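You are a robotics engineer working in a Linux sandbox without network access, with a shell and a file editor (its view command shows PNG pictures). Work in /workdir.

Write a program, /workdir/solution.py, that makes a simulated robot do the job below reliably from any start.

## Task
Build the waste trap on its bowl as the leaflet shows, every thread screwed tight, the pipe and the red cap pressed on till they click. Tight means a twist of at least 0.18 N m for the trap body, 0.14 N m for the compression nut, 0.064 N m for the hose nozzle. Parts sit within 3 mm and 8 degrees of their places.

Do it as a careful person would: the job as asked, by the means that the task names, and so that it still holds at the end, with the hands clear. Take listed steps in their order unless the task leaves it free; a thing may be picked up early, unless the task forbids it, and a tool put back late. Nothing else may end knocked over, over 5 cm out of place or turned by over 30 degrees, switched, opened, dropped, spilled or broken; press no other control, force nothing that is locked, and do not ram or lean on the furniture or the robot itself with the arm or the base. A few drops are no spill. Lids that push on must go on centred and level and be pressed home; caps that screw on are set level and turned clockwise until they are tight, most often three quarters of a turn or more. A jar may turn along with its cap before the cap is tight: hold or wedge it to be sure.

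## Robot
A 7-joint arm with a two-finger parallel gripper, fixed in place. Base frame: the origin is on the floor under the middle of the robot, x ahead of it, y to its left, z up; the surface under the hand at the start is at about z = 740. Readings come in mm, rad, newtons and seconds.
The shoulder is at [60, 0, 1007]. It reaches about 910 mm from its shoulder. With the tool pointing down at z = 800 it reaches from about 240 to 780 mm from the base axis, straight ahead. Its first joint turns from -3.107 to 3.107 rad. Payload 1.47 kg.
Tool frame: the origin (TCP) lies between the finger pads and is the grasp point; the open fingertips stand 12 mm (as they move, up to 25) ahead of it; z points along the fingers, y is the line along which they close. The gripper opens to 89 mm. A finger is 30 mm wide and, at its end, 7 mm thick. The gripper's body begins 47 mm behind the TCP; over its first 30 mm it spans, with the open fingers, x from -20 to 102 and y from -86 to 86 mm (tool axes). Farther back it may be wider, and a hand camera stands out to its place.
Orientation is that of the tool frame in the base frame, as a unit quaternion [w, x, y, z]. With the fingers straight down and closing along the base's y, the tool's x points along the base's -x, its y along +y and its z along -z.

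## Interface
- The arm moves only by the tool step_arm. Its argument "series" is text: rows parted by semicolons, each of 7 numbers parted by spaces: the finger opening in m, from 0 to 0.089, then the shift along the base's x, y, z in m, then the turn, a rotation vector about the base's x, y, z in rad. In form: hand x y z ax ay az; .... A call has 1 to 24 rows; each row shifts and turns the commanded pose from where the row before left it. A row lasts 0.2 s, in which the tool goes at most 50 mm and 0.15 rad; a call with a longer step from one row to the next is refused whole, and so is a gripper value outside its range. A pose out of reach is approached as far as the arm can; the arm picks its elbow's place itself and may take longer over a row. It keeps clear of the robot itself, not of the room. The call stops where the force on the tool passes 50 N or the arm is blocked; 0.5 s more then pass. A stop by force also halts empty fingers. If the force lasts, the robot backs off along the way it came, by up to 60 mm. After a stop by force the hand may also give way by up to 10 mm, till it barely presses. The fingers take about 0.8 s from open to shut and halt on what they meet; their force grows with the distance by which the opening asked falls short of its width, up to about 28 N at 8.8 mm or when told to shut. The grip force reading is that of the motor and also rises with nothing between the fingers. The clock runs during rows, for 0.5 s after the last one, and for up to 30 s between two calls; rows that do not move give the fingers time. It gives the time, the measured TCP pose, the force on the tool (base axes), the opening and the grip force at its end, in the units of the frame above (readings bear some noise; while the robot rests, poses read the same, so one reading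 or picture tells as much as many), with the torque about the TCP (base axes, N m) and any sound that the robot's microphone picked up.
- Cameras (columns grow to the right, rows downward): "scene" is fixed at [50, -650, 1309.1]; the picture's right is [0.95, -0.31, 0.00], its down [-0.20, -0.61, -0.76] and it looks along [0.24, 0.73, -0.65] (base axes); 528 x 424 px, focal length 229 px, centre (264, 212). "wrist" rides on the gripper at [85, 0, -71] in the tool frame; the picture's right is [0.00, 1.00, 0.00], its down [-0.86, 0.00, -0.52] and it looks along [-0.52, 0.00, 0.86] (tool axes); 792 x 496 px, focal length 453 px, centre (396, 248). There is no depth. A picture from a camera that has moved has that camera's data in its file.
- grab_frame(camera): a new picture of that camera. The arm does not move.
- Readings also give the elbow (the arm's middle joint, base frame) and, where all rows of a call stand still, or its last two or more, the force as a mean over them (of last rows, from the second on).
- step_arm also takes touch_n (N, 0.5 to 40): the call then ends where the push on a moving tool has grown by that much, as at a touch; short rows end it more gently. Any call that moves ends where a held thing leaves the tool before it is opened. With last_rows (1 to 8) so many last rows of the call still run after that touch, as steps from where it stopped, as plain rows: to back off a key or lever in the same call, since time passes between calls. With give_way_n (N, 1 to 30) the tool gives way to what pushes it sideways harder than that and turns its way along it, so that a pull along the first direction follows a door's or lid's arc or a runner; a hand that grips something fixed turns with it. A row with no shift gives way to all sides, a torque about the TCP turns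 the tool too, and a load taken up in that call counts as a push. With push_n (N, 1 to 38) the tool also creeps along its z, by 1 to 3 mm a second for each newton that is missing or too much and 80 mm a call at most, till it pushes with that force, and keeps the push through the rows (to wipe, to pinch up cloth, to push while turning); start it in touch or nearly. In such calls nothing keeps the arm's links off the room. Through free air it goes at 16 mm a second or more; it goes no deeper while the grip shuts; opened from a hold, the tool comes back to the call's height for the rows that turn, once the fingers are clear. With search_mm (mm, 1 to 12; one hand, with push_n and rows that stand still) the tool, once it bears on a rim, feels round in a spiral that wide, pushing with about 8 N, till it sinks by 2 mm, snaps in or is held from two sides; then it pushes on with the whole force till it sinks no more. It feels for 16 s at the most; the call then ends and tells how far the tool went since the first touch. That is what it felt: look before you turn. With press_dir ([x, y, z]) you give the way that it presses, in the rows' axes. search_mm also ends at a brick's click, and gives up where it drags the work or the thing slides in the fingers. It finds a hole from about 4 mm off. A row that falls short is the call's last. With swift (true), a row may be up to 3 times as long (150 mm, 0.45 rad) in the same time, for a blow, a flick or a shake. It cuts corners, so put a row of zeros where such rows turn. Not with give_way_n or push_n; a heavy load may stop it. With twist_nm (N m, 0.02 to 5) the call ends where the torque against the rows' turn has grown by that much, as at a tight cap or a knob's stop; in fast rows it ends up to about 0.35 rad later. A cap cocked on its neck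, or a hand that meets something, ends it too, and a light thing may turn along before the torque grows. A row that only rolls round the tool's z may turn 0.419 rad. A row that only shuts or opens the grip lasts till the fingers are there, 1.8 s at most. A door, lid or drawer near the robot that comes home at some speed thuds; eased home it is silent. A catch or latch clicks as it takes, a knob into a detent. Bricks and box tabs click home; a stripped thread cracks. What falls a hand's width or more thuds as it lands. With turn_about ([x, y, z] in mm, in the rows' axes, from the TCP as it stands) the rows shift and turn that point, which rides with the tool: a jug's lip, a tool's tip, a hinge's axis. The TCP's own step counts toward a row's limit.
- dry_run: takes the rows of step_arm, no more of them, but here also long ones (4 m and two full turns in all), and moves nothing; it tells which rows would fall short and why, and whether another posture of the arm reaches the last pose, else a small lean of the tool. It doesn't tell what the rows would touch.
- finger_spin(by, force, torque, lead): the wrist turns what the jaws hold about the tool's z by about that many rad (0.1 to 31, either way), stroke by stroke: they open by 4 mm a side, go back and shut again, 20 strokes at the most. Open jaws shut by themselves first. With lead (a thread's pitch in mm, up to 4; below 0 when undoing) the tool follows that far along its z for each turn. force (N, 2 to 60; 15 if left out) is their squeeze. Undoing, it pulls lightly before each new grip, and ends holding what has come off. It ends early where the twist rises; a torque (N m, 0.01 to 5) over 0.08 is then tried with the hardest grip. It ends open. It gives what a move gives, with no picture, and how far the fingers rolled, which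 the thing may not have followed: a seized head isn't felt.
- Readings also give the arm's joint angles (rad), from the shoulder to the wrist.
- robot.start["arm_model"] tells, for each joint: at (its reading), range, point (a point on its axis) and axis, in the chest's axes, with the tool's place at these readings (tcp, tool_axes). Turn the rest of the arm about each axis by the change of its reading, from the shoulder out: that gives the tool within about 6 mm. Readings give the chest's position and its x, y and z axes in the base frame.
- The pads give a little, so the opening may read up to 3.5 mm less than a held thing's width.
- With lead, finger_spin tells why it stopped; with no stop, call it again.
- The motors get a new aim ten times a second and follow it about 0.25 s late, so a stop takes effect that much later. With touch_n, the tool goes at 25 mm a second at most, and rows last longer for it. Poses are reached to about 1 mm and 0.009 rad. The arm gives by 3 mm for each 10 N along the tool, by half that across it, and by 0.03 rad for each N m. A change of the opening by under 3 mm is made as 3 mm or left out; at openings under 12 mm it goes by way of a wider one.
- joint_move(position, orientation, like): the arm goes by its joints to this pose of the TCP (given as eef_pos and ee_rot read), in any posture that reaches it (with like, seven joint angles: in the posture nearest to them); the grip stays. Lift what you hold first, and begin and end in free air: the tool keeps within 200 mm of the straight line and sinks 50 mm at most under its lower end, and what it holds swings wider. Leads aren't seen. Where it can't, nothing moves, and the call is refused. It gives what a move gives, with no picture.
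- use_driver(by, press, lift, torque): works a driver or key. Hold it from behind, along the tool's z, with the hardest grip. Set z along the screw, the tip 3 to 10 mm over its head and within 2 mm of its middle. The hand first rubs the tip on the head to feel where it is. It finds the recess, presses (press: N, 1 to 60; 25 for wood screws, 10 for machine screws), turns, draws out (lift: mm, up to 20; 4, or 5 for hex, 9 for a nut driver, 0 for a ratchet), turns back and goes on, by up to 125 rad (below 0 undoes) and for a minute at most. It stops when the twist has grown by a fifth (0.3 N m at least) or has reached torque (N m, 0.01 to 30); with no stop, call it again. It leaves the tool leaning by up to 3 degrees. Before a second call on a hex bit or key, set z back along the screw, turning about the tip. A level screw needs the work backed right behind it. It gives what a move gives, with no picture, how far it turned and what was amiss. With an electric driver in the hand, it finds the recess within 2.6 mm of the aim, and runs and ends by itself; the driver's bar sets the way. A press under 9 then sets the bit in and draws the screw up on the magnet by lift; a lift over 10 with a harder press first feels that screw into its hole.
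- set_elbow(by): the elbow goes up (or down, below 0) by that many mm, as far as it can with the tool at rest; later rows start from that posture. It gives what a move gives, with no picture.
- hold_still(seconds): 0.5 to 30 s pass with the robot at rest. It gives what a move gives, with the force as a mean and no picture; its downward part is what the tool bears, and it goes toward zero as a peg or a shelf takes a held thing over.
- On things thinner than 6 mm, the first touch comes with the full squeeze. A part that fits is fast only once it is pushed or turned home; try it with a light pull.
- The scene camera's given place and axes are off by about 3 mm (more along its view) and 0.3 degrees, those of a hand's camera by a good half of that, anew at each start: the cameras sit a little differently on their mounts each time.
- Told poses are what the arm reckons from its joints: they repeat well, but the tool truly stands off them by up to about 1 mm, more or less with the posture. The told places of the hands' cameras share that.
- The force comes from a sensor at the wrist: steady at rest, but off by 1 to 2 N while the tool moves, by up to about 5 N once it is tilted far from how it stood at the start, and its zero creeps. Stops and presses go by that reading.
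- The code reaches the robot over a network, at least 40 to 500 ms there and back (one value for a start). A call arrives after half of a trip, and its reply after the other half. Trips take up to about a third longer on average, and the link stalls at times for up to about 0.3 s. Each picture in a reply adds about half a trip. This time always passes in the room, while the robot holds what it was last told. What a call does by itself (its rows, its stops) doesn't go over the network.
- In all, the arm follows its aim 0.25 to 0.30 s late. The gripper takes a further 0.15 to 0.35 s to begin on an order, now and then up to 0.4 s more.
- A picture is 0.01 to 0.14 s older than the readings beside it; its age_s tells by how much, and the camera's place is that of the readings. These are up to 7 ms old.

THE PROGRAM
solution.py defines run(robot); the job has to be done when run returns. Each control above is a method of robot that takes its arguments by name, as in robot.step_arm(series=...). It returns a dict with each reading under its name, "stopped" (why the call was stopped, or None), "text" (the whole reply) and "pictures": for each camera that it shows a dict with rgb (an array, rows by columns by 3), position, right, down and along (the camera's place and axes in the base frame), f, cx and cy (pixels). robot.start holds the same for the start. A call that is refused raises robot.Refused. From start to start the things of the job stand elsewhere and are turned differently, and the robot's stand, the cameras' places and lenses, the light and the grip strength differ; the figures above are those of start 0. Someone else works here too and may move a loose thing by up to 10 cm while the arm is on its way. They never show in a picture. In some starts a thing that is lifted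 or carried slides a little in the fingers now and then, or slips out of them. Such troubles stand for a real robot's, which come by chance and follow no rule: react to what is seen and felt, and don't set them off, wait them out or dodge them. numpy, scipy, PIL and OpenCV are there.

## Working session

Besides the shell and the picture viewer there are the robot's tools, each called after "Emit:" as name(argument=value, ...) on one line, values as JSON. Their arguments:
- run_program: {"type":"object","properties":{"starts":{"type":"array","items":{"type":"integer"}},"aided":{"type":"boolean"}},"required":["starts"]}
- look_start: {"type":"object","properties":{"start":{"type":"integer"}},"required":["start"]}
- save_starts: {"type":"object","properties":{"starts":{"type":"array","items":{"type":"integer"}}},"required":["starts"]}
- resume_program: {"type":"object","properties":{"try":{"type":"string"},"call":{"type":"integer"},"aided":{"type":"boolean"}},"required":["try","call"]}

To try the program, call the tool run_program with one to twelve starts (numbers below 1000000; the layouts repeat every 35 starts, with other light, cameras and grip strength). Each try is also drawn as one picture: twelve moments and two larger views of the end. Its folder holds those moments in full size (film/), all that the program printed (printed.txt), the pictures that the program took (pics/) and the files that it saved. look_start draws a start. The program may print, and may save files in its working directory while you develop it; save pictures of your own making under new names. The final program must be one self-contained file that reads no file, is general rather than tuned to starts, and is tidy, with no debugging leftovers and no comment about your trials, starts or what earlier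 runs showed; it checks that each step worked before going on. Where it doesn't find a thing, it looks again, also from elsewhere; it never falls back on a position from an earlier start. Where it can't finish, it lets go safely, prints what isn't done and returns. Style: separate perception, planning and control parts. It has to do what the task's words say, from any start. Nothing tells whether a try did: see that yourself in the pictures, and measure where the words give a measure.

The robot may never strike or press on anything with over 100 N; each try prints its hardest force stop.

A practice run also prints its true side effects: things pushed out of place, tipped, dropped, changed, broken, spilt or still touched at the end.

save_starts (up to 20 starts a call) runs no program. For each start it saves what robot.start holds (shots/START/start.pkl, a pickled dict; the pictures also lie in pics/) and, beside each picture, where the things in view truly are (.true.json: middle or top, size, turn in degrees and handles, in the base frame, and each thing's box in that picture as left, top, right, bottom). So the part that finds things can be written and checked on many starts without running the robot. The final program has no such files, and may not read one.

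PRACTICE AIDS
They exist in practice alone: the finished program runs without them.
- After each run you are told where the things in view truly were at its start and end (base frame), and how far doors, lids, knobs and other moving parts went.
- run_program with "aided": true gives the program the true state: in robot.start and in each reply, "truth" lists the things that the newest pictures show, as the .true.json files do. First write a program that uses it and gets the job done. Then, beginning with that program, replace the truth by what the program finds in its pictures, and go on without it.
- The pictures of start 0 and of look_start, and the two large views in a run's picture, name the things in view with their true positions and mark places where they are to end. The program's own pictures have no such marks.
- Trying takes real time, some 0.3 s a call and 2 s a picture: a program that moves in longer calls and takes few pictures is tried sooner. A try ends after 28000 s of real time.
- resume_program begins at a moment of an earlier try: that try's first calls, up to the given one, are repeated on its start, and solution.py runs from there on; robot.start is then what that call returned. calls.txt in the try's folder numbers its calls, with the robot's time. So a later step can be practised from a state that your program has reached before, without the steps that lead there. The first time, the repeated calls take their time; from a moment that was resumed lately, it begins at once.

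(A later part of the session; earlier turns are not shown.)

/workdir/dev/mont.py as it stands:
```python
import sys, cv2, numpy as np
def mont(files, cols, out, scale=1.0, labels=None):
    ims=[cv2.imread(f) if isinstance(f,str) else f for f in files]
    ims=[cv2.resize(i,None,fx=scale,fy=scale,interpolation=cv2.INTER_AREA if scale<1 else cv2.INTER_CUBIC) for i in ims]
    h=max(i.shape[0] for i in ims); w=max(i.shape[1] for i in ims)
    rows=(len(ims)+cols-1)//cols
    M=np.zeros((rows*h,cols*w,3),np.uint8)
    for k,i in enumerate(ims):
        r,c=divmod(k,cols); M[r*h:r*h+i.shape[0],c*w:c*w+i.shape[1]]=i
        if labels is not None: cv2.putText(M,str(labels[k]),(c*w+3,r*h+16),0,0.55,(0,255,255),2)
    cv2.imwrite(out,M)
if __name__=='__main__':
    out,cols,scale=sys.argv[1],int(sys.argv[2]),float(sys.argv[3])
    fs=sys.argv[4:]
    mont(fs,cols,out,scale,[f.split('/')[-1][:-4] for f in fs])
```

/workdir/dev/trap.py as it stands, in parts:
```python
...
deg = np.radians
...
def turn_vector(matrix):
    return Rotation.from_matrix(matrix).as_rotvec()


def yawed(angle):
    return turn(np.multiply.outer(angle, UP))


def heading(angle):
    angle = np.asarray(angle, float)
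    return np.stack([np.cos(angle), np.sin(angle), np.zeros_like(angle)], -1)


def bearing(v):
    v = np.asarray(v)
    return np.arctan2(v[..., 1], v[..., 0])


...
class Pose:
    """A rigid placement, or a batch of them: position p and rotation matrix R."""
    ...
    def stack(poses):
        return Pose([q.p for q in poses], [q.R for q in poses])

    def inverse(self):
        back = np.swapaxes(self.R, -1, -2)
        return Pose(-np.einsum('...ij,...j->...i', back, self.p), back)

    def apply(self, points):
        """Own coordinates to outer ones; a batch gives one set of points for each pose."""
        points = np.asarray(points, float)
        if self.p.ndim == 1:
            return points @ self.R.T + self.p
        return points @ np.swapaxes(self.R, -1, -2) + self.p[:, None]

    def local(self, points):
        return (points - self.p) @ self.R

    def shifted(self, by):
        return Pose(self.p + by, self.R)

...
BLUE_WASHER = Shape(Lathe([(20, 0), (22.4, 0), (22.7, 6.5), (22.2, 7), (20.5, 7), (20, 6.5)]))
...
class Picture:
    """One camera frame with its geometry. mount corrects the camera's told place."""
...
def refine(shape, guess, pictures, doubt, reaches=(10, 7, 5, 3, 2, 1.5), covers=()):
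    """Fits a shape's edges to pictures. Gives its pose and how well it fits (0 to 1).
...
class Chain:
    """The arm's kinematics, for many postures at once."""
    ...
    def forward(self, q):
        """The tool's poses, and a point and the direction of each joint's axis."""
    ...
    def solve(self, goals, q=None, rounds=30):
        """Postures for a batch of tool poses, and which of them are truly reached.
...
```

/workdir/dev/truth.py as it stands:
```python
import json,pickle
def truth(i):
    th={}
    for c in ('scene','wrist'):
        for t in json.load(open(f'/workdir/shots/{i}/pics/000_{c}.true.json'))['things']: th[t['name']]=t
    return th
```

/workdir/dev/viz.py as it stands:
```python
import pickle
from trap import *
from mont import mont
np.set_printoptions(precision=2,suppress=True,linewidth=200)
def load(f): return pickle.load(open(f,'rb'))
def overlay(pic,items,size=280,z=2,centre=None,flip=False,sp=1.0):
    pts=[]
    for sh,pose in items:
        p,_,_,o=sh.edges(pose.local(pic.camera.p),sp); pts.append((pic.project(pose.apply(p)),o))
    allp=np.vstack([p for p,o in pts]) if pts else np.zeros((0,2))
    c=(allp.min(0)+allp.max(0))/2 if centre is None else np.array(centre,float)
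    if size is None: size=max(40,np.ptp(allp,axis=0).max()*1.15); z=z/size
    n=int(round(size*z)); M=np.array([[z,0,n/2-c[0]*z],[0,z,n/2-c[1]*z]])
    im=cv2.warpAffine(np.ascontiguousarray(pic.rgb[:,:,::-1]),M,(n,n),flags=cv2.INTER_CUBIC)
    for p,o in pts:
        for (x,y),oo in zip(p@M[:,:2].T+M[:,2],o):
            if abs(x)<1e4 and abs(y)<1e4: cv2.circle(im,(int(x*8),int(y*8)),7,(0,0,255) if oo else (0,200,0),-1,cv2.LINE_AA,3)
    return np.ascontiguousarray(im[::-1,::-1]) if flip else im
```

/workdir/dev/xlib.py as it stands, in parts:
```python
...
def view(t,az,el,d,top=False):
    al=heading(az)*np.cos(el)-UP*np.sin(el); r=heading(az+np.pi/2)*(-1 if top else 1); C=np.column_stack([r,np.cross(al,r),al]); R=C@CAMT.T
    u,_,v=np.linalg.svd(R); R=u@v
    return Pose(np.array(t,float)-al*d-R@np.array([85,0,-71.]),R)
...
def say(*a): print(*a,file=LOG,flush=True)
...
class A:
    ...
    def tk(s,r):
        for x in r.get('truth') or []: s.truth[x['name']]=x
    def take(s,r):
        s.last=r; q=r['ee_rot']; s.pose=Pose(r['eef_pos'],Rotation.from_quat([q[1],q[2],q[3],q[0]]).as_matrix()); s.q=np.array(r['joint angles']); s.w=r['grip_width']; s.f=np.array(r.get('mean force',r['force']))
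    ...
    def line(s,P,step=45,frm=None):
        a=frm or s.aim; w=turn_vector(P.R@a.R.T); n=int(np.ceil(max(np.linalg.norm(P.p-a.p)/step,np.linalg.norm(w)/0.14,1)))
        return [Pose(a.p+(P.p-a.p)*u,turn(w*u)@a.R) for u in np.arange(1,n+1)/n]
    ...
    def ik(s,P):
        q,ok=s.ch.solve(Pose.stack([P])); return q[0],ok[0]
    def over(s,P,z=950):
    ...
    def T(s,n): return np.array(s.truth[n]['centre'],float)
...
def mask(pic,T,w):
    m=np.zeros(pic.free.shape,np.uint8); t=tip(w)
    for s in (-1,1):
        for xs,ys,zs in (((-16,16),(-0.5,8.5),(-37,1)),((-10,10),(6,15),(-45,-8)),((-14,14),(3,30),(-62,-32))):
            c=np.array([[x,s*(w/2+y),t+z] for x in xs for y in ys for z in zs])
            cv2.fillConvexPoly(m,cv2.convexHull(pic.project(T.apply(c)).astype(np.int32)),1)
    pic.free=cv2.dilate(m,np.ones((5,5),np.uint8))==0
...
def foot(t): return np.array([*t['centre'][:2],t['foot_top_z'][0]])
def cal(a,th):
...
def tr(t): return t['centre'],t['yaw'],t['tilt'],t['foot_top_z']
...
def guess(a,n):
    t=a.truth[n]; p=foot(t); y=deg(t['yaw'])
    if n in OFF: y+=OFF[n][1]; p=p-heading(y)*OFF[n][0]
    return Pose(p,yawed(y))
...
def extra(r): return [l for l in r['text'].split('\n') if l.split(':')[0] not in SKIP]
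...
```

View /workdir/out/a.png

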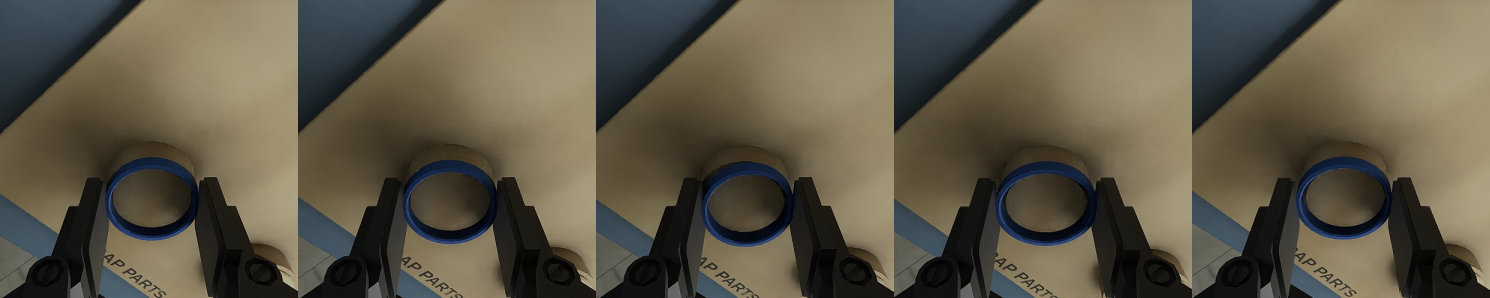

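```bash
cd /workdir/dev; cat > /tmp/t.py <<'EOF'
import sys; sys.path.insert(0,'/workdir/dev')
from viz import *
import os; os.chdir('/tmp')
from xlib import mask,guess,tr
ims=[]
class Z: pass
mount,_=load(f'/workdir/runs/009_start14/cal.pk')
for j in 'g0 g2 g4 g5 g6 g8'.split():
    d=load(f'/workdir/runs/023_start14/{j}.pkl'); p=Picture(d,mount); T=Pose(d['p'],d['R']); mask(p,T,d['w'])
    a=Z(); a.truth={t['name']:t for t in d['truth']}; G=guess(a,'compression washer')
    P,q=refine(BLUE_WASHER,G.shifted([0,0,0.4]),[p],(2,0.5,0.02,0.05)); h=T.inverse()@P; print(j,tr(a.truth['compression washer']),h.p,round(q,2),d['w'])
    p.rgb=np.clip(p.rgb*2.0,0,255).astype(np.uint8)
    ims.append(overlay(p,[(BLUE_WASHER,P)],None,430,sp=4))
mont(ims,3,'/workdir/out/a.png')
EOF
python3 /tmp/t.py; grep -n -i 'compression\|grip\|by ' /workdir/runs/009_start12/log.txt | head -0; grep -h -E 'grip(3|4)[0-9]' /workdir/runs/00[89]_*/log.txt | cut -c1-60,120-200 | head -20
```

```text
g0 ([29.0, 522.0, 770.0], -47.0, 0, [766.0, 773.0]) [-0.75 -0.09 26.66] 0.39 41.9
g2 ([26.0, 521.0, 770.0], -47.0, 0, [766.0, 773.0]) [-0.42  0.05 24.1 ] 0.39 42.5
g4 ([23.0, 519.0, 771.0], -52.0, 4, [765.0, 776.0]) [-0.65 -0.38 24.97] 0.34 41.2
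g5 ([21.0, 519.0, 770.0], -52.0, 0, [766.0, 773.0]) [-0.5  -0.69 22.96] 0.59 45.0
g6 ([21.0, 519.0, 770.0], -52.0, 0, [766.0, 773.0]) [-0.85 -0.75 25.37] 0.52 43.1
g8 ([19.0, 519.0, 770.0], -52.0, 0, [766.0, 773.0]) [-1.14 -0.75 27.66] 0.51 43.7
#47 grip43.4 t=65.0 p=[-13.6 664.2 789. ] dp=[-0.46 -0.46  002, 0.0] w=45.5 ff=4.9 
#58 grip41.4 t=77.6 p=[-12.9 664.3 788.9] dp=[-0.02 -0.56  0 -0.03, 0.0] w=45.1 ff=9.4 
#69 grip37.4 t=91.4 p=[-12.7 664.3 788.8] dp=[ 0.07 -0.78  00.0] w=45.5 ff=18.3 
#81 grip44 t=109.5 p=[543.8 101.4 788. ] dp=[-0.04 -0.69  0.-0.03, 0.01] w=46.0 ff=4.7 
#92 grip42 t=122.3 p=[544.6 101.2 787.5] dp=[ 0.55 -1.24 -0.02, 0.01] w=46.0 ff=10.2 
#103 grip38 t=135.4 p=[544.8 101.5 788.4] dp=[ 0.61 -1.06  0.02, 0.0] w=46.0 ff=19.3 
#47 grip43.4 t=58.9 p=[ 28.4 521.2 785.8] dp=[ 0.41 -0.12 -002, 0.0] w=45.3 ff=2.9 
#58 grip41.4 t=70.6 p=[ 27.9 520.9 786.7] dp=[ 0.41 -0.55  00.02, 0.01] w=45.3 ff=11.4 
#69 grip37.4 t=82.0 p=[ 27.  520.7 786.5] dp=[ 0.33 -0.93  00.0, 0.01] w=45.3 ff=23.1 
#80 grip44 t=96.5 p=[482.6  34.9 784.8] dp=[-0.01 -0.63 -0.2.02, 0.01] w=45.9 ff=3.9 
#91 grip42 t=107.5 p=[483.7  34.1 785.2] dp=[-0.03  0.32  0..04, 0.01] w=45.9 ff=10.3 
#102 grip38 t=119.0 p=[483.4  32.7 785.4] dp=[-0.44 -0.07  0-0.01, 0.01] w=45.9 ff=21.2 
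#47 grip43.4 t=65.7 p=[ 44.7 515.2 782. ] dp=[-0.01 -0.12  0 0.03, 0.01] w=45.1 ff=4.2 
#58 grip41.4 t=79.3 p=[ 44.3 514.7 781.9] dp=[-0.31 -0.5   0 0.0] w=45.1 ff=11.0 
#69 grip37.4 t=92.6 p=[ 44.4 515.9 781.3] dp=[-0.16  0.03  006, 0.0] w=45.1 ff=21.3 
#80 grip44 t=109.1 p=[511.9  58.6 781.8] dp=[-0.49  0.13  0.2, 0.0] w=45.9 ff=4.1 
#91 grip42 t=122.2 p=[512.6  58.4 781.6] dp=[-0.06 -0.34  0.-0.01, 0.0] w=45.9 ff=10.5 
#102 grip38 t=134.6 p=[512.8  57.9 781.9] dp=[ 0.3  -0.89  0 -0.04, 0.01] w=45.9 ff=22.0 
```

View /workdir/out/a.png

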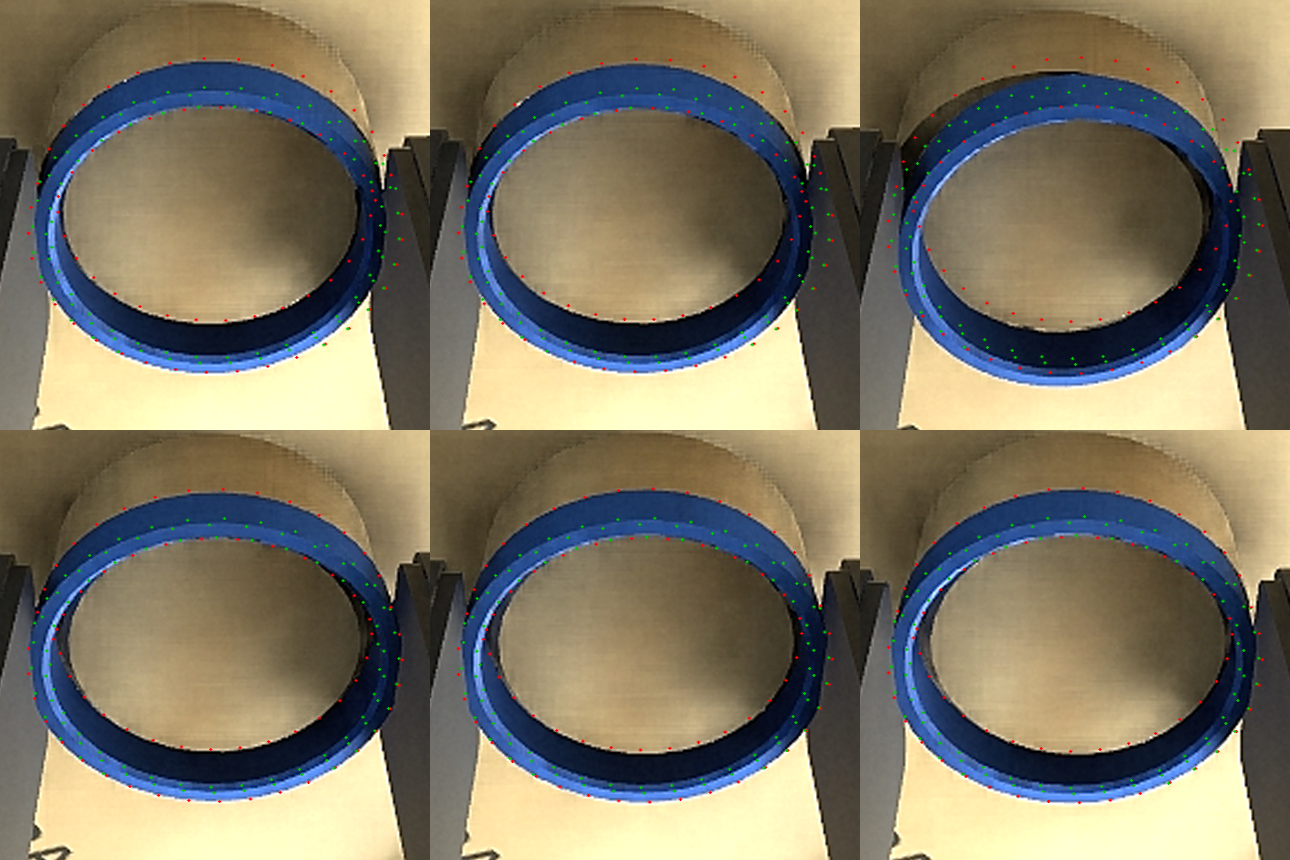

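```bash
cd /workdir/dev
cat > /tmp/t.py <<'EOF'
import sys; sys.path.insert(0,'/workdir/dev')
from viz import *
from scipy.optimize import nnls
st=load('/workdir/shots/12/start.pkl'); ch=Chain(st); print(ch.points,ch.low,ch.high)
D=load('/workdir/runs/024_start12/push.pk'); A=[];b=[]
def jac(q):
    T,P,Ax=ch.forward(q); return np.concatenate([np.cross(Ax,T.p[:,None]-P),Ax],2)[0].T
for q,aim,pose,f,tq in D[7:]:
    J=jac(q); w=np.r_[f,0,0,0]; tau=J.T@w
    d=np.r_[pose.p-aim.p,turn_vector(pose.R@aim.R.T)]; S=np.array([1,1,1,100,100,100])
    A.append(J*tau*S[:,None]); b.append(d*S)
A=np.vstack(A); b=np.concatenate(b); print(q,tau, d*S)
for name,G in (('same',np.ones((7,1))),('two',np.array([[1,0]]*4+[[0,1]]*3)),('three',np.array([[1,0,0]]*2+[[0,1,0]]*2+[[0,0,1]]*3))):
    c,res=nnls(A@G,b); print(name,c*1e3,res/np.sqrt(len(b)),(A@G@c)[-6:])
    cj=G@c
    for r in (380,450,550,650,720):
        qq,ok=ch.solve(Pose.stack([Pose([r+60,0,950],np.diag([1.,-1,-1]))])); J=jac(qq[0]); C=(J*cj)@J.T; print('   ',r,ok,C[:3,2],C[0,0],C[1,1],C[4,2]*57.3,C[5,5]*1e3)
EOF
python3 /tmp/t.py
```

```text
[[  59.9    -0.01 1006.9 ]
 [  59.9    -0.01 1006.9 ]
 [  55.69  -55.01 1294.7 ]
 [  59.1    -3.51 1304.5 ]
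 [  82.77  345.38 1272.4 ]
 [  82.77  345.38 1272.4 ]
 [  87.88  421.08 1175.3 ]] [-3.05 -2.02 -3.05 -0.05 -3.05 -1.66 -3.05] [3.05 2.06 3.05 3.16 3.05 3.11 3.05]
[ 0.53  0.06  0.48  2.09 -0.04  0.96  0.02] [    -9.5  -12155.31    382.17 -11856.58    -31.87  -2470.44     -0.02] [ 4.24  6.45 19.9   2.31 -1.69 -0.17]
same [0.] 0.9191796091978758 [ 5.9   8.18 17.85  3.18 -3.13  0.01]
    380 [ True] [0.32 0.   0.55] 0.32754829828635423 0.5156930404352184 -0.0861748105714481 0.005516405214623577
    450 [ True] [0.33 0.   0.65] 0.3263073391230817 0.751683607198374 -0.09316726781441555 0.005640988797003478
    550 [ True] [0.32 0.   0.84] 0.2933665091869795 1.1022434219828996 -0.10386151132696674 0.005393052998109073
    650 [ True] [0.28 0.   1.06] 0.2232062829587037 1.3336457368626624 -0.11464808704892997 0.0046370000156163976
    720 [False] [0.18 0.   1.13] 0.12884876796220585 1.0808565110372736 -0.11727233124901844 0.0036926378127973805
two [0. 0.] 0.7149291002953918 [ 5.62  7.63 18.35  2.95 -3.05  0.  ]
    380 [ True] [ 0.3  -0.    0.57] 0.2325857375704827 0.4852314716060044 -0.08245149525265502 0.0035002878230652613
    450 [ True] [ 0.31 -0.    0.68] 0.23128445387326396 0.732327433772252 -0.08978386390540392 0.0036357260484454674
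    550 [ True] [0.3  0.   0.87] 0.1967423322252621 1.0898853809162898 -0.10099796693708199 0.0034999913494561967
    650 [ True] [0.26 0.   1.1 ] 0.1231715368149011 1.3092944235853823 -0.1123088905590787 0.002937549978303037
    720 [False] [0.15 0.   1.18] 0.02578217622145446 1.0137396170453161 -0.1144939065733076 0.001980364915760509
three [0. 0. 0.] 0.5247875801018084 [ 5.04  6.17 19.11  2.84 -3.37  0.  ]
    380 [ True] [ 0.25 -0.    0.58] 0.1761772756636226 0.5127391863115666 -0.08420553650916539 0.0036542317074496535
    450 [ True] [ 0.26 -0.    0.72] 0.17521068540942783 0.757546776847732 -0.09388050486898881 0.0037548348804194174
    550 [ True] [0.26 0.   0.96] 0.14955288438151412 1.128583676816775 -0.10825103150698258 0.003654011487598943
    650 [ True] [0.24 0.   1.26] 0.09490468270014644 1.4180884526335555 -0.12269347622777002 0.0032362314525414115
    720 [False] [0.16 0.   1.39] 0.02342741758012453 1.2646894243462838 -0.12713041232499867 0.002525236796928377
```

```bash
cd /workdir/dev; df -h /workdir | tail -1; du -sh ../runs; ls ../runs/024_start12/pics | head -4; cat > /tmp/t.py <<'EOF'
import sys; sys.path.insert(0,'/workdir/dev')
from viz import *
from truth import truth
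im=np.full((700,620,3),255,np.uint8)
def px(p): return (int(60+(p[0]+100)/2),int(700-(p[1]+450)/2))
col={'trap bowl stand':(0,160,0),'sealing ring':(0,0,0),'compression washer':(255,0,0),'flat washer':(0,80,160),'trap body':(160,160,160),'compression nut':(200,0,200),'inlet pipe':(0,200,200),'hose nozzle':(200,200,0),'blanking cap':(0,0,255)}
for r in (300,500,700,900): cv2.circle(im,px((60,0)),r//2,(220,220,220))
rel={}
for s in range(35):
    th=truth(s)
    for n,t in th.items():
        c=np.array(t['centre'])
        if n in col: cv2.circle(im,px(c),3,col[n],-1)
        if n=='trap leaflet':
            P=Pose(c,yawed(deg(t['yaw']))).apply([[-210,-96,0],[210,-96,0]]); cv2.line(im,px(P[0]),px(P[1]),(100,100,255))
    for b,ns in (('trap parts board',['sealing ring','compression washer']),('inlet parts board',['flat washer','inlet pipe'])):
        if b in th:
            B=Pose(th[b]['centre'],yawed(deg(th[b]['yaw'])))
            for n in ns:
                if n in th and th[n]['tilt']<5:
                    c=np.array(th[n]['centre']); 
                    if n=='inlet pipe': c=c+heading(deg(th[n]['yaw']))*24.5
                    rel.setdefault(n,[]).append(B.local(c)[:2].round(0).tolist())
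    if 'trap leaflet' in th and 'trap bowl stand' in th:
        L=th['trap leaflet']; rel.setdefault('bowl in leaflet',[]).append(Pose(L['centre'],yawed(deg(L['yaw']))).local(np.array(th['trap bowl stand']['centre']))[:2].round(0).tolist())
for k,v in rel.items(): v=np.array(v); print(k,len(v),v.mean(0),v.min(0),v.max(0))
cv2.imwrite('/workdir/out/a.png',im)
EOF
python3 /tmp/t.py
```

```text
/dev/vda        252G  2.7G   79G   4% /
1.1G	../runs
212_wrist.json
212_wrist.png
214_wrist.json
214_wrist.png
flat washer 16 [ 60.12 -70.25] [ 59. -72.] [ 61. -69.]
inlet pipe 5 [33.  64.2] [33. 64.] [33. 65.]
sealing ring 18 [ 50.06 -70.17] [ 49. -71.] [ 51. -69.]
compression washer 18 [-50.06 -69.83] [-51. -71.] [-49. -69.]
bowl in leaflet 9 [ -11.89 -298.56] [-110. -356.] [  91. -262.]
```

View /workdir/out/a.png

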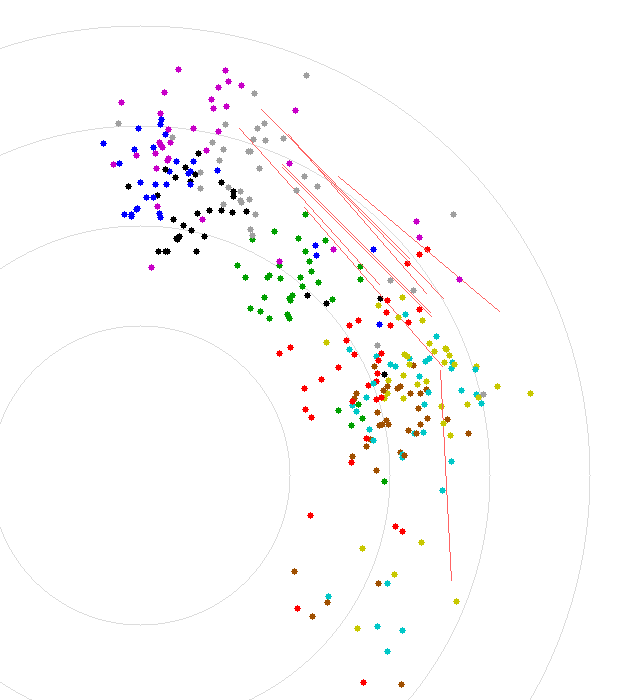

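```bash
cd /workdir
mkdir -p data; cat > solution.py <<'EOF'
import sys; sys.path.insert(0,'/workdir/dev')
from xlib import *
from truth import truth
import os
def run(robot):
    st=int(os.getcwd().split('start')[-1]); a=A(robot); a.truth={**truth(st%35),**a.truth}; out={}
    def jm(P):
        q,ok=a.ik(P)
        if not ok: say('== unreachable',P.p); return False
        x,y,z,w=Rotation.from_matrix(P.R).as_quat(); t=a.last['t']; q0=a.q
        try: r=robot.joint_move(position=list(P.p),orientation=[w,x,y,z],like=list(q))
        except robot.Refused as e: say('== refused',e); return False
        a.take(r); a.aim=P; say('jm',round(r['t']-t,1),np.abs(q-q0).max().round(2),a.q-q,a.pose.p-P.p,extra(r)); return True
    def snap(k):
        r=robot.grab_frame(camera='wrist'); a.tk(r); P=dict(r['pictures']['wrist']); P['png']=cv2.imencode('.png',P.pop('rgb'))[1]
        out[k]=dict(P,p=a.pose.p,R=a.pose.R,w=a.w,q=a.q,truth=r.get('truth'))
    S=np.array([60,0,0.])
    for k,az in enumerate(range(-45,106,25)):
        if jm(view(S+heading(deg(az))*572+[0,0,740],deg(az+180),deg(102),490)): snap(f's{k}')
    names=[n for n in a.truth if 'board' not in n and 'leaflet' not in n and 'stand' not in n]
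    for n in sorted(names,key=lambda n:-bearing(a.T(n)-S)):
        c=a.T(n)
        for el in (105,120,135):
            if jm(view(c,bearing(c-S)+np.pi,deg(el),270)): snap(n); break
    B=foot(a.truth['trap bowl stand']); b=bearing(B-S); jm(view(B,b+np.pi,deg(105),330)); snap('stand'); B=foot(a.truth['trap bowl stand'])
    for k,(az,el,d) in enumerate([(180,85,170),(90,60,250),(-90,50,170),(180,60,230)]):
        a.over(view(B+[0,0,50],b+deg(az),deg(el),d),z=0); snap(f'b{k}')
    pickle.dump(out,open(f'/workdir/data/{st}.pk','wb'))
EOF
```

```text
(no output)
```

Emit:
run_program(starts=[0,1,2,3,5,6,16,18,19,23,27,28], aided=true)

```text
start 0: the program ran to its end; ended at 47 s after 34 calls; force stops 0; side effects: none; picture: runs/025_start0/film.png
truly, at the start (base frame, mm): trap bowl stand middle [456.0, 130.0, 770.0], turned -100.0 degrees; flat washer middle [368.0, -193.0, 768.0], turned -92.0 degrees; trap body middle [534.0, 259.0, 767.0], turned 110.0 degrees; compression nut middle [612.0, 507.0, 761.0], turned 163.0 degrees; inlet pipe middle [505.0, -147.0, 797.0], turned -92.0 degrees; hose nozzle middle [437.0, -243.0, 769.0], turned -80.0 degrees; blanking cap middle [400.0, -81.0, 758.0], turned -11.0 degrees; inlet parts board middle [441.0, -136.0, 759.0], turned -92.0 degrees
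truly, at the end (base frame, mm): trap bowl stand middle [456.0, 130.0, 770.0], turned -100.0 degrees; flat washer middle [368.0, -193.0, 768.0], turned -92.0 degrees; trap body middle [534.0, 259.0, 767.0], turned 110.0 degrees; compression nut middle [612.0, 507.0, 761.0], turned 163.0 degrees; inlet pipe middle [505.0, -147.0, 797.0], turned -92.0 degrees; hose nozzle middle [437.0, -243.0, 769.0], turned -80.0 degrees; blanking cap middle [400.0, -81.0, 758.0], turned -11.0 degrees; trap leaflet middle [766.0, 185.0, 873.0], turned -88.0 degrees; inlet parts board middle [441.0, -136.0, 759.0], turned -92.0 degrees; trap parts board middle [482.0, 447.0, 754.0], turned -92.0 degrees

start 1: the program ran to its end; ended at 44 s after 41 calls; force stops 0; side effects: none; picture: runs/025_start1/film.png
truly, at the start (base frame, mm): trap bowl stand middle [403.0, 407.0, 770.0], turned -148.0 degrees; sealing ring middle [222.0, 529.0, 768.0], turned -51.0 degrees; compression washer middle [160.0, 607.0, 769.0], turned -51.0 degrees; flat washer middle [633.0, 172.0, 768.0], turned -35.0 degrees; trap body middle [277.0, 647.0, 787.0], turned -78.0 degrees; compression nut middle [232.0, 737.0, 761.0], turned -51.0 degrees; inlet pipe middle [732.0, 217.0, 764.0], turned 83.0 degrees; hose nozzle middle [599.0, 234.0, 769.0], turned 163.0 degrees; blanking cap middle [618.0, 332.0, 758.0], turned -55.0 degrees; trap parts board middle [246.0, 612.0, 754.0], turned -51.0 degrees
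truly, at the end (base frame, mm): trap bowl stand middle [403.0, 407.0, 770.0], turned -148.0 degrees; sealing ring middle [222.0, 529.0, 768.0], turned -51.0 degrees; compression washer middle [160.0, 607.0, 769.0], turned -51.0 degrees; flat washer middle [633.0, 172.0, 768.0], turned -35.0 degrees; trap body middle [277.0, 647.0, 787.0], turned -78.0 degrees; compression nut middle [232.0, 737.0, 761.0], turned -51.0 degrees; inlet pipe middle [732.0, 217.0, 764.0], turned 83.0 degrees; hose nozzle middle [599.0, 234.0, 769.0], turned 163.0 degrees; blanking cap middle [618.0, 332.0, 758.0], turned -55.0 degrees; trap parts board middle [246.0, 612.0, 754.0], turned -51.0 degrees; trap leaflet middle [636.0, 652.0, 873.0], turned -46.0 degrees; inlet parts board middle [624.0, 264.0, 759.0], turned -35.0 degrees

start 2: the program ran to its end; ended at 47 s after 41 calls; force stops 0; side effects: none; picture: runs/025_start2/film.png
truly, at the start (base frame, mm): trap bowl stand middle [391.0, 522.0, 770.0], turned 18.0 degrees; sealing ring middle [176.0, 644.0, 768.0], turned -43.0 degrees; compression washer middle [103.0, 712.0, 769.0], turned -43.0 degrees; flat washer middle [580.0, 177.0, 768.0], turned -40.0 degrees; trap body middle [286.0, 671.0, 787.0], turned -177.0 degrees; compression nut middle [203.0, 751.0, 761.0], turned 63.0 degrees; inlet pipe middle [639.0, 263.0, 784.0], turned 126.0 degrees; hose nozzle middle [533.0, 238.0, 769.0], turned 88.0 degrees; blanking cap middle [634.0, 451.0, 746.0], turned 5.0 degrees
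truly, at the end (base frame, mm): trap bowl stand middle [391.0, 522.0, 770.0], turned 18.0 degrees; sealing ring middle [176.0, 644.0, 768.0], turned -43.0 degrees; compression washer middle [103.0, 712.0, 769.0], turned -43.0 degrees; flat washer middle [580.0, 177.0, 768.0], turned -40.0 degrees; trap body middle [286.0, 671.0, 787.0], turned -177.0 degrees; compression nut middle [203.0, 751.0, 761.0], turned 63.0 degrees; inlet pipe middle [639.0, 263.0, 784.0], turned 126.0 degrees; hose nozzle middle [533.0, 238.0, 769.0], turned 88.0 degrees; blanking cap middle [634.0, 451.0, 746.0], turned 5.0 degrees; trap leaflet middle [649.0, 660.0, 873.0], turned -47.0 degrees; trap parts board middle [187.0, 729.0, 754.0], turned -43.0 degrees; inlet parts board middle [580.0, 269.0, 759.0], turned -40.0 degrees

start 3: the program ran to its end; ended at 65 s after 41 calls; force stops 0; side effects: none; picture: runs/025_start3/film.png
truly, at the start (base frame, mm): trap bowl stand middle [376.0, 473.0, 770.0], turned 138.0 degrees; sealing ring middle [171.0, 602.0, 768.0], turned -53.0 degrees; compression washer middle [110.0, 682.0, 769.0], turned -53.0 degrees; flat washer middle [607.0, 219.0, 768.0], turned -34.0 degrees; trap body middle [310.0, 670.0, 787.0], turned -179.0 degrees; compression nut middle [217.0, 775.0, 761.0], turned -132.0 degrees; inlet pipe middle [585.0, 356.0, 771.0], turned 104.0 degrees; hose nozzle middle [731.0, 211.0, 752.0], turned 61.0 degrees; blanking cap middle [532.0, 188.0, 758.0], turned -20.0 degrees; trap parts board middle [196.0, 685.0, 754.0], turned -53.0 degrees
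truly, at the end (base frame, mm): trap bowl stand middle [397.0, 427.0, 770.0], turned 140.0 degrees; sealing ring middle [171.0, 602.0, 768.0], turned -53.0 degrees; compression washer middle [110.0, 682.0, 769.0], turned -53.0 degrees; trap body middle [310.0, 670.0, 787.0], turned -179.0 degrees; compression nut middle [217.0, 775.0, 761.0], turned -132.0 degrees; inlet pipe middle [585.0, 356.0, 771.0], turned 104.0 degrees; blanking cap middle [532.0, 188.0, 758.0], turned -20.0 degrees; trap leaflet middle [592.0, 710.0, 873.0], turned -43.0 degrees; trap parts board middle [196.0, 685.0, 754.0], turned -53.0 degrees; inlet parts board middle [596.0, 310.0, 759.0], turned -34.0 degrees

start 5: the program ran to its end; ended at 59 s after 41 calls; force stops 0; side effects: none; picture: runs/025_start5/film.png
truly, at the start (base frame, mm): trap bowl stand middle [501.0, 392.0, 770.0], turned -168.0 degrees; sealing ring middle [273.0, 528.0, 768.0], turned -55.0 degrees; compression washer middle [215.0, 609.0, 769.0], turned -55.0 degrees; flat washer middle [717.0, 84.0, 768.0], turned -34.0 degrees; trap body middle [415.0, 577.0, 787.0], turned 49.0 degrees; compression nut middle [371.0, 729.0, 761.0], turned -34.0 degrees; inlet pipe middle [841.0, 164.0, 764.0], turned -31.0 degrees; hose nozzle middle [733.0, 161.0, 769.0], turned -123.0 degrees; blanking cap middle [517.0, 179.0, 746.0], turned -95.0 degrees
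truly, at the end (base frame, mm): trap bowl stand middle [501.0, 392.0, 770.0], turned -168.0 degrees; sealing ring middle [273.0, 528.0, 768.0], turned -55.0 degrees; compression washer middle [215.0, 609.0, 769.0], turned -55.0 degrees; trap body middle [415.0, 577.0, 787.0], turned 49.0 degrees; compression nut middle [371.0, 729.0, 761.0], turned -34.0 degrees; blanking cap middle [517.0, 179.0, 746.0], turned -95.0 degrees; trap leaflet middle [701.0, 599.0, 873.0], turned -45.0 degrees; trap parts board middle [301.0, 609.0, 754.0], turned -55.0 degrees; inlet parts board middle [706.0, 175.0, 759.0], turned -34.0 degrees

start 6: the program ran to its end; ended at 72 s after 41 calls; force stops 0; side effects: none; picture: runs/025_start6/film.png
truly, at the start (base frame, mm): trap bowl stand middle [501.0, 417.0, 770.0], turned -9.0 degrees; sealing ring middle [246.0, 558.0, 768.0], turned -26.0 degrees; compression washer middle [157.0, 603.0, 769.0], turned -26.0 degrees; flat washer middle [674.0, 111.0, 768.0], turned -43.0 degrees; trap body middle [289.0, 763.0, 787.0], turned -120.0 degrees; compression nut middle [359.0, 623.0, 759.0], turned 150.0 degrees; inlet pipe middle [679.0, 239.0, 771.0], turned -38.0 degrees; hose nozzle middle [743.0, 143.0, 769.0], turned -26.0 degrees; trap parts board middle [233.0, 643.0, 754.0], turned -26.0 degrees
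truly, at the end (base frame, mm): trap bowl stand middle [501.0, 417.0, 770.0], turned -9.0 degrees; sealing ring middle [246.0, 558.0, 768.0], turned -26.0 degrees; flat washer middle [674.0, 111.0, 768.0], turned -43.0 degrees; trap body middle [289.0, 763.0, 787.0], turned -120.0 degrees; compression nut middle [359.0, 623.0, 759.0], turned 150.0 degrees; inlet pipe middle [679.0, 239.0, 771.0], turned -38.0 degrees; hose nozzle middle [743.0, 143.0, 769.0], turned -26.0 degrees; trap leaflet middle [688.0, 611.0, 873.0], turned -41.0 degrees; inlet parts board middle [678.0, 202.0, 759.0], turned -43.0 degrees; trap parts board middle [233.0, 643.0, 754.0], turned -26.0 degrees

start 16: the program ran to its end; ended at 53 s after 41 calls; force stops 0; side effects: none; picture: runs/025_start16/film.png
truly, at the start (base frame, mm): trap bowl stand middle [315.0, 396.0, 770.0], turned 156.0 degrees; flat washer middle [575.0, 174.0, 768.0], turned -41.0 degrees; trap body middle [347.0, 674.0, 784.0], turned 18.0 degrees; compression nut middle [137.0, 811.0, 758.0], turned 4.0 degrees; inlet pipe middle [625.0, 310.0, 797.0], turned -41.0 degrees; hose nozzle middle [682.0, 214.0, 769.0], turned 41.0 degrees; blanking cap middle [478.0, 300.0, 758.0], turned 80.0 degrees; inlet parts board middle [577.0, 267.0, 759.0], turned -41.0 degrees
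truly, at the end (base frame, mm): trap bowl stand middle [315.0, 396.0, 770.0], turned 156.0 degrees; trap body middle [347.0, 674.0, 784.0], turned 18.0 degrees; compression nut middle [137.0, 811.0, 758.0], turned 4.0 degrees; inlet pipe middle [625.0, 310.0, 797.0], turned -41.0 degrees; hose nozzle middle [682.0, 214.0, 769.0], turned 41.0 degrees; blanking cap middle [478.0, 300.0, 758.0], turned 80.0 degrees; trap parts board middle [168.0, 653.0, 754.0], turned -41.0 degrees; inlet parts board middle [577.0, 267.0, 759.0], turned -41.0 degrees; trap leaflet middle [562.0, 675.0, 873.0], turned -45.0 degrees

start 18: the program ran to its end; ended at 47 s after 38 calls; force stops 0; side effects: none; picture: runs/025_start18/film.png
truly, at the start (base frame, mm): trap bowl stand middle [358.0, 313.0, 770.0], turned 43.0 degrees; sealing ring middle [134.0, 472.0, 768.0], turned -37.0 degrees; compression washer middle [53.0, 532.0, 769.0], turned -37.0 degrees; flat washer middle [581.0, 46.0, 768.0], turned -29.0 degrees; trap body middle [237.0, 575.0, 787.0], turned 37.0 degrees; compression nut middle [82.0, 416.0, 759.0], turned 58.0 degrees; inlet pipe middle [714.0, 141.0, 764.0], turned -43.0 degrees; hose nozzle middle [665.0, -31.0, 753.0], turned -109.0 degrees; blanking cap middle [543.0, 156.0, 758.0], turned 154.0 degrees; trap leaflet middle [562.0, 534.0, 873.0], turned -45.0 degrees; inlet parts board middle [563.0, 137.0, 759.0], turned -29.0 degrees; trap parts board middle [135.0, 558.0, 754.0], turned -37.0 degrees
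truly, at the end (base frame, mm): trap bowl stand middle [358.0, 313.0, 770.0], turned 43.0 degrees; sealing ring middle [134.0, 472.0, 768.0], turned -37.0 degrees; compression washer middle [53.0, 532.0, 769.0], turned -37.0 degrees; trap body middle [237.0, 575.0, 787.0], turned 37.0 degrees; compression nut middle [82.0, 416.0, 759.0], turned 58.0 degrees; inlet pipe middle [714.0, 141.0, 764.0], turned -43.0 degrees; hose nozzle middle [665.0, -31.0, 753.0], turned -109.0 degrees; blanking cap middle [543.0, 156.0, 758.0], turned 154.0 degrees; trap leaflet middle [562.0, 534.0, 873.0], turned -45.0 degrees; inlet parts board middle [563.0, 137.0, 759.0], turned -29.0 degrees; trap parts board middle [135.0, 558.0, 754.0], turned -37.0 degrees

start 19: the program ran to its end; ended at 47 s after 40 calls; force stops 0; side effects: none; picture: runs/025_start19/film.png
truly, at the start (base frame, mm): trap bowl stand middle [496.0, 142.0, 770.0], turned 64.0 degrees; sealing ring middle [540.0, 353.0, 768.0], turned -82.0 degrees; compression washer middle [526.0, 452.0, 769.0], turned -82.0 degrees; flat washer middle [536.0, -217.0, 768.0], turned -71.0 degrees; trap body middle [687.0, 522.0, 787.0], turned -55.0 degrees; compression nut middle [447.0, 451.0, 758.0], turned -122.0 degrees; inlet pipe middle [622.0, -135.0, 774.0], turned -141.0 degrees; hose nozzle middle [584.0, -310.0, 753.0], turned 10.0 degrees; blanking cap middle [570.0, -102.0, 759.0], turned 144.0 degrees; inlet parts board middle [582.0, -137.0, 759.0], turned -71.0 degrees
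truly, at the end (base frame, mm): trap bowl stand middle [496.0, 142.0, 770.0], turned 64.0 degrees; sealing ring middle [540.0, 353.0, 768.0], turned -82.0 degrees; compression washer middle [526.0, 452.0, 769.0], turned -82.0 degrees; flat washer middle [536.0, -217.0, 768.0], turned -71.0 degrees; trap body middle [687.0, 522.0, 787.0], turned -55.0 degrees; compression nut middle [447.0, 451.0, 758.0], turned -122.0 degrees; inlet pipe middle [622.0, -135.0, 774.0], turned -141.0 degrees; hose nozzle middle [584.0, -310.0, 753.0], turned 10.0 degrees; blanking cap middle [570.0, -102.0, 759.0], turned 144.0 degrees; trap parts board middle [602.0, 412.0, 754.0], turned -82.0 degrees; inlet parts board middle [582.0, -137.0, 759.0], turned -71.0 degrees; trap leaflet middle [877.0, 130.0, 873.0], turned -91.0 degrees
truly, parts that move: brown mailer front wall turns from 90 (shut) to 0 (open) degrees: 0 at the start, 0 to 0 on the way, 0 at the end; brown mailer left front ear turns from 90 (shut) to 0 (open) degrees: -0 at the start, -0 to -0 on the way, -0 at the end

start 23: the program ran to its end; ended at 48 s after 41 calls; force stops 0; side effects: none; picture: runs/025_start23/film.png
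truly, at the start (base frame, mm): trap bowl stand middle [398.0, 427.0, 770.0], turned -158.0 degrees; sealing ring middle [150.0, 615.0, 768.0], turned -60.0 degrees; compression washer middle [101.0, 702.0, 769.0], turned -60.0 degrees; flat washer middle [600.0, 164.0, 768.0], turned -56.0 degrees; trap body middle [295.0, 694.0, 787.0], turned 81.0 degrees; compression nut middle [230.0, 810.0, 761.0], turned 139.0 degrees; inlet pipe middle [669.0, 225.0, 784.0], turned 8.0 degrees; hose nozzle middle [561.0, 222.0, 769.0], turned -56.0 degrees; blanking cap middle [618.0, 442.0, 746.0], turned -36.0 degrees; inlet parts board middle [625.0, 253.0, 759.0], turned -56.0 degrees
truly, at the end (base frame, mm): trap bowl stand middle [398.0, 427.0, 770.0], turned -158.0 degrees; sealing ring middle [150.0, 615.0, 768.0], turned -60.0 degrees; compression washer middle [101.0, 702.0, 769.0], turned -60.0 degrees; flat washer middle [600.0, 164.0, 768.0], turned -56.0 degrees; trap body middle [295.0, 694.0, 787.0], turned 81.0 degrees; compression nut middle [230.0, 810.0, 761.0], turned 139.0 degrees; inlet pipe middle [669.0, 225.0, 784.0], turned 8.0 degrees; hose nozzle middle [561.0, 222.0, 769.0], turned -56.0 degrees; blanking cap middle [618.0, 442.0, 746.0], turned -36.0 degrees; trap leaflet middle [595.0, 712.0, 873.0], turned -46.0 degrees; inlet parts board middle [625.0, 253.0, 759.0], turned -56.0 degrees; trap parts board middle [186.0, 693.0, 754.0], turned -60.0 degrees

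start 27: the program ran to its end; ended at 48 s after 41 calls; force stops 0; side effects: none; picture: runs/025_start27/film.png
truly, at the start (base frame, mm): trap bowl stand middle [417.0, 386.0, 770.0], turned 115.0 degrees; sealing ring middle [244.0, 525.0, 768.0], turned -34.0 degrees; compression washer middle [161.0, 581.0, 769.0], turned -34.0 degrees; flat washer middle [621.0, 102.0, 768.0], turned -39.0 degrees; trap body middle [372.0, 569.0, 785.0], turned -4.0 degrees; compression nut middle [94.0, 538.0, 760.0], turned 136.0 degrees; inlet pipe middle [737.0, 155.0, 764.0], turned 65.0 degrees; hose nozzle middle [630.0, 227.0, 769.0], turned 35.0 degrees; blanking cap middle [472.0, 269.0, 746.0], turned -88.0 degrees; trap parts board middle [242.0, 611.0, 754.0], turned -34.0 degrees
truly, at the end (base frame, mm): trap bowl stand middle [417.0, 386.0, 770.0], turned 115.0 degrees; sealing ring middle [244.0, 525.0, 768.0], turned -34.0 degrees; compression washer middle [161.0, 581.0, 769.0], turned -34.0 degrees; flat washer middle [621.0, 102.0, 768.0], turned -39.0 degrees; trap body middle [372.0, 569.0, 785.0], turned -4.0 degrees; compression nut middle [94.0, 538.0, 760.0], turned 136.0 degrees; inlet pipe middle [737.0, 155.0, 764.0], turned 65.0 degrees; hose nozzle middle [630.0, 227.0, 769.0], turned 35.0 degrees; blanking cap middle [472.0, 269.0, 746.0], turned -88.0 degrees; trap leaflet middle [662.0, 577.0, 873.0], turned -45.0 degrees; trap parts board middle [242.0, 611.0, 754.0], turned -34.0 degrees; inlet parts board middle [619.0, 194.0, 759.0], turned -39.0 degrees

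start 28: the program ran to its end; ended at 45 s after 41 calls; force stops 0; side effects: none; picture: runs/025_start28/film.png
truly, at the start (base frame, mm): trap bowl stand middle [430.0, 470.0, 770.0], turned 154.0 degrees; sealing ring middle [246.0, 567.0, 768.0], turned -38.0 degrees; compression washer middle [167.0, 628.0, 769.0], turned -38.0 degrees; flat washer middle [617.0, 133.0, 768.0], turned -42.0 degrees; trap body middle [392.0, 799.0, 767.0], turned -42.0 degrees; compression nut middle [185.0, 512.0, 758.0], turned 28.0 degrees; inlet pipe middle [774.0, 177.0, 763.0], turned 67.0 degrees; hose nozzle middle [653.0, 277.0, 769.0], turned -175.0 degrees; blanking cap middle [594.0, 424.0, 746.0], turned -7.0 degrees
truly, at the end (base frame, mm): trap bowl stand middle [430.0, 470.0, 770.0], turned 154.0 degrees; sealing ring middle [246.0, 567.0, 768.0], turned -38.0 degrees; compression washer middle [167.0, 628.0, 769.0], turned -38.0 degrees; flat washer middle [617.0, 133.0, 768.0], turned -42.0 degrees; trap body middle [392.0, 799.0, 767.0], turned -42.0 degrees; compression nut middle [185.0, 512.0, 758.0], turned 28.0 degrees; inlet pipe middle [774.0, 177.0, 763.0], turned 67.0 degrees; blanking cap middle [594.0, 424.0, 746.0], turned -7.0 degrees; trap leaflet middle [648.0, 661.0, 873.0], turned -43.0 degrees; trap parts board middle [250.0, 653.0, 754.0], turned -38.0 degrees; inlet parts board middle [620.0, 225.0, 759.0], turned -42.0 degrees
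```

```bash
cd /workdir; head -30 runs/025_start28/log.txt | cut -c1-150; grep -h == runs/025_*/log.txt | cut -c1-200; cat > dev/data.py <<'EOF'
import sys; sys.path.insert(0,'/workdir/dev')
from viz import *
def data(s):
    D=load(f'/workdir/data/{s}.pk')
    for d in D.values(): d['rgb']=cv2.imdecode(d['png'],1)
    return D
EOF
cd dev; python3 -c "
from data import *
ims=[]
for s,ks in ((28,(2,3,4,5)),(0,(1,2,3,4)),(19,(2,3,4,5))):
    D=data(s); ims+=[np.ascontiguousarray(D[f's{k}']['rgb'][:,:,::-1]) for k in ks]
mont(ims,4,'../out/a.png',0.5)"
```

```text
jm 3.2 2.21 [-0.    0.   -0.   -0.    0.    0.01 -0.  ] [ 0.04 -0.94  0.03] []
jm 2.2 0.44 [ 0.   -0.   -0.01 -0.   -0.01  0.    0.  ] [-0.66 -0.24  0.13] []
jm 1.4 0.43 [-0.01 -0.    0.01  0.   -0.   -0.    0.  ] [-0.85  0.31 -0.07] []
jm 2.1 0.44 [ 0.   -0.   -0.01  0.    0.   -0.   -0.  ] [-0.02 -1.1  -0.07] []
jm 1.4 0.43 [-0.02 -0.    0.01  0.    0.01 -0.   -0.01] [-0.19 -0.42 -0.17] []
jm 1.5 0.45 [-0.03 -0.01  0.03  0.    0.01  0.   -0.01] [-0.39 -1.25  0.53] []
jm 2.2 0.46 [-0.03 -0.    0.03 -0.    0.03  0.01 -0.02] [ 0.67 -0.03  0.33] []
jm 2.5 0.75 [ 0.03  0.   -0.05 -0.   -0.07  0.    0.06] [ 0.14 -0.16 -0.52] []
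jm 2.1 0.38 [ 0.06 -0.   -0.05  0.    0.03 -0.   -0.02] [-0.29 -0.27  0.08] []
jm 1.1 0.24 [ 0.09  0.   -0.1  -0.   -0.04 -0.    0.03] [ 0.    0.77 -0.32] []
jm 3.0 1.15 [-0. -0.  0.  0. -0.  0. -0.] [-0.21 -0.3   0.88] []
jm 1.9 0.84 [-0.   -0.    0.01  0.    0.03 -0.   -0.03] [ 0.01 -0.92  0.38] []
jm 1.2 0.23 [-0.03 -0.    0.02  0.   -0.04 -0.    0.03] [-1.25  0.86  0.28] []
jm 1.4 0.32 [-0.01 -0.   -0.   -0.   -0.05  0.01  0.05] [ 0.16 -0.42  0.68] []
jm 1.7 0.6 [ 0.03 -0.   -0.03  0.    0.   -0.   -0.  ] [-0.68  0.03  0.08] []
jm 1.6 0.64 [-0.18 -0.    0.12 -0.01 -0.24  0.01  0.2 ] [-0.57  0.61  0.62] []
#1 over t=32.1 p=[410.7 446.  858. ] dp=[-0.58 -0.22 -0.19] dR=[ 0.16 -0.15 -0.14] F=[-0.6 -0.1 -1.1] T=[0.07, -0.14, -0.03] w=88.8 ff=0.1 
    q [ 0.85  0.26  0.04  2.25 -0.05  0.17  0.04] plan [ 0.9   0.26 -0.    2.25 -0.    0.18  0.  ]
#2 over t=35.6 p=[462.4 444.6 934.1] dp=[-0.12  0.2   0.23] dR=[ 0.2  -0.17 -0.07] F=[-0.5 -0.2 -0.6] T=[0.02, -0.08, 0.0] w=88.8 ff=0.1 
    q [ 1.02  0.47 -0.23  1.52  0.09  1.16  1.45] plan [ 0.85  0.46 -0.    1.51 -0.02  1.16  1.52]
#3 over t=41.1 p=[418.9 479.  863.5] dp=[0.15 0.14 0.28] dR=[-0.03 -0.2   0.04] F=[-0.4 -0.2  0.1] T=[0.02, -0.06, 0.01] w=88.8 ff=0.0 
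#4 over t=41.9 p=[418.6 478.9 863.5] dp=[-0.15  0.04  0.28] dR=[-0.02 -0.21 -0.07] F=[-0.46 -0.38 -0.23] T=[0.05, -0.09, 0.02] w=88.8 ff=0.0 
    q [ 0.8   0.55  0.22  1.61 -0.32  1.03 -1.31] plan [ 1.02  0.54 -0.05  1.61 -0.15  1.01 -1.41]
#5 over t=45.2 p=[448.9 494.7 917. ] dp=[-0.52  0.03  0.45] dR=[ 0.09  0.01 -0.09] F=[-0.4 -0.1 -0.6] T=[0.01, -0.07, 0.0] w=88.8 ff=0.1 
    q [ 0.88  0.57  0.03  1.4  -0.02  1.15  0.01] plan [ 0.9   0.57 -0.    1.4  -0.    1.15  0.  ]
== unreachable [324.47 -63.01 908.32]
== unreachable [289.2 -54.6 883.1]
== unreachable [261.48 -48.   849.36]
== unreachable [ 302.21 -151.77  918.32]
== unreachable [ 271.48 -132.52  893.1 ]
== unreachable [ 247.33 -117.39  859.36]
== unreachable [ 371.74 -200.94  919.32]
== unreachable [ 341.26 -181.29  894.1 ]
== unreachable [ 317.31 -165.85  860.36]
== unreachable [367.48 100.94 948.28]
== unreachable [ 77.9  338.47 909.32]
== unreachable [ 75.98 302.26 884.1 ]
== unreachable [ 74.48 273.8  850.36]
== unreachable [293.76 245.52 948.28]
== unreachable [407.41 113.15 948.28]
```

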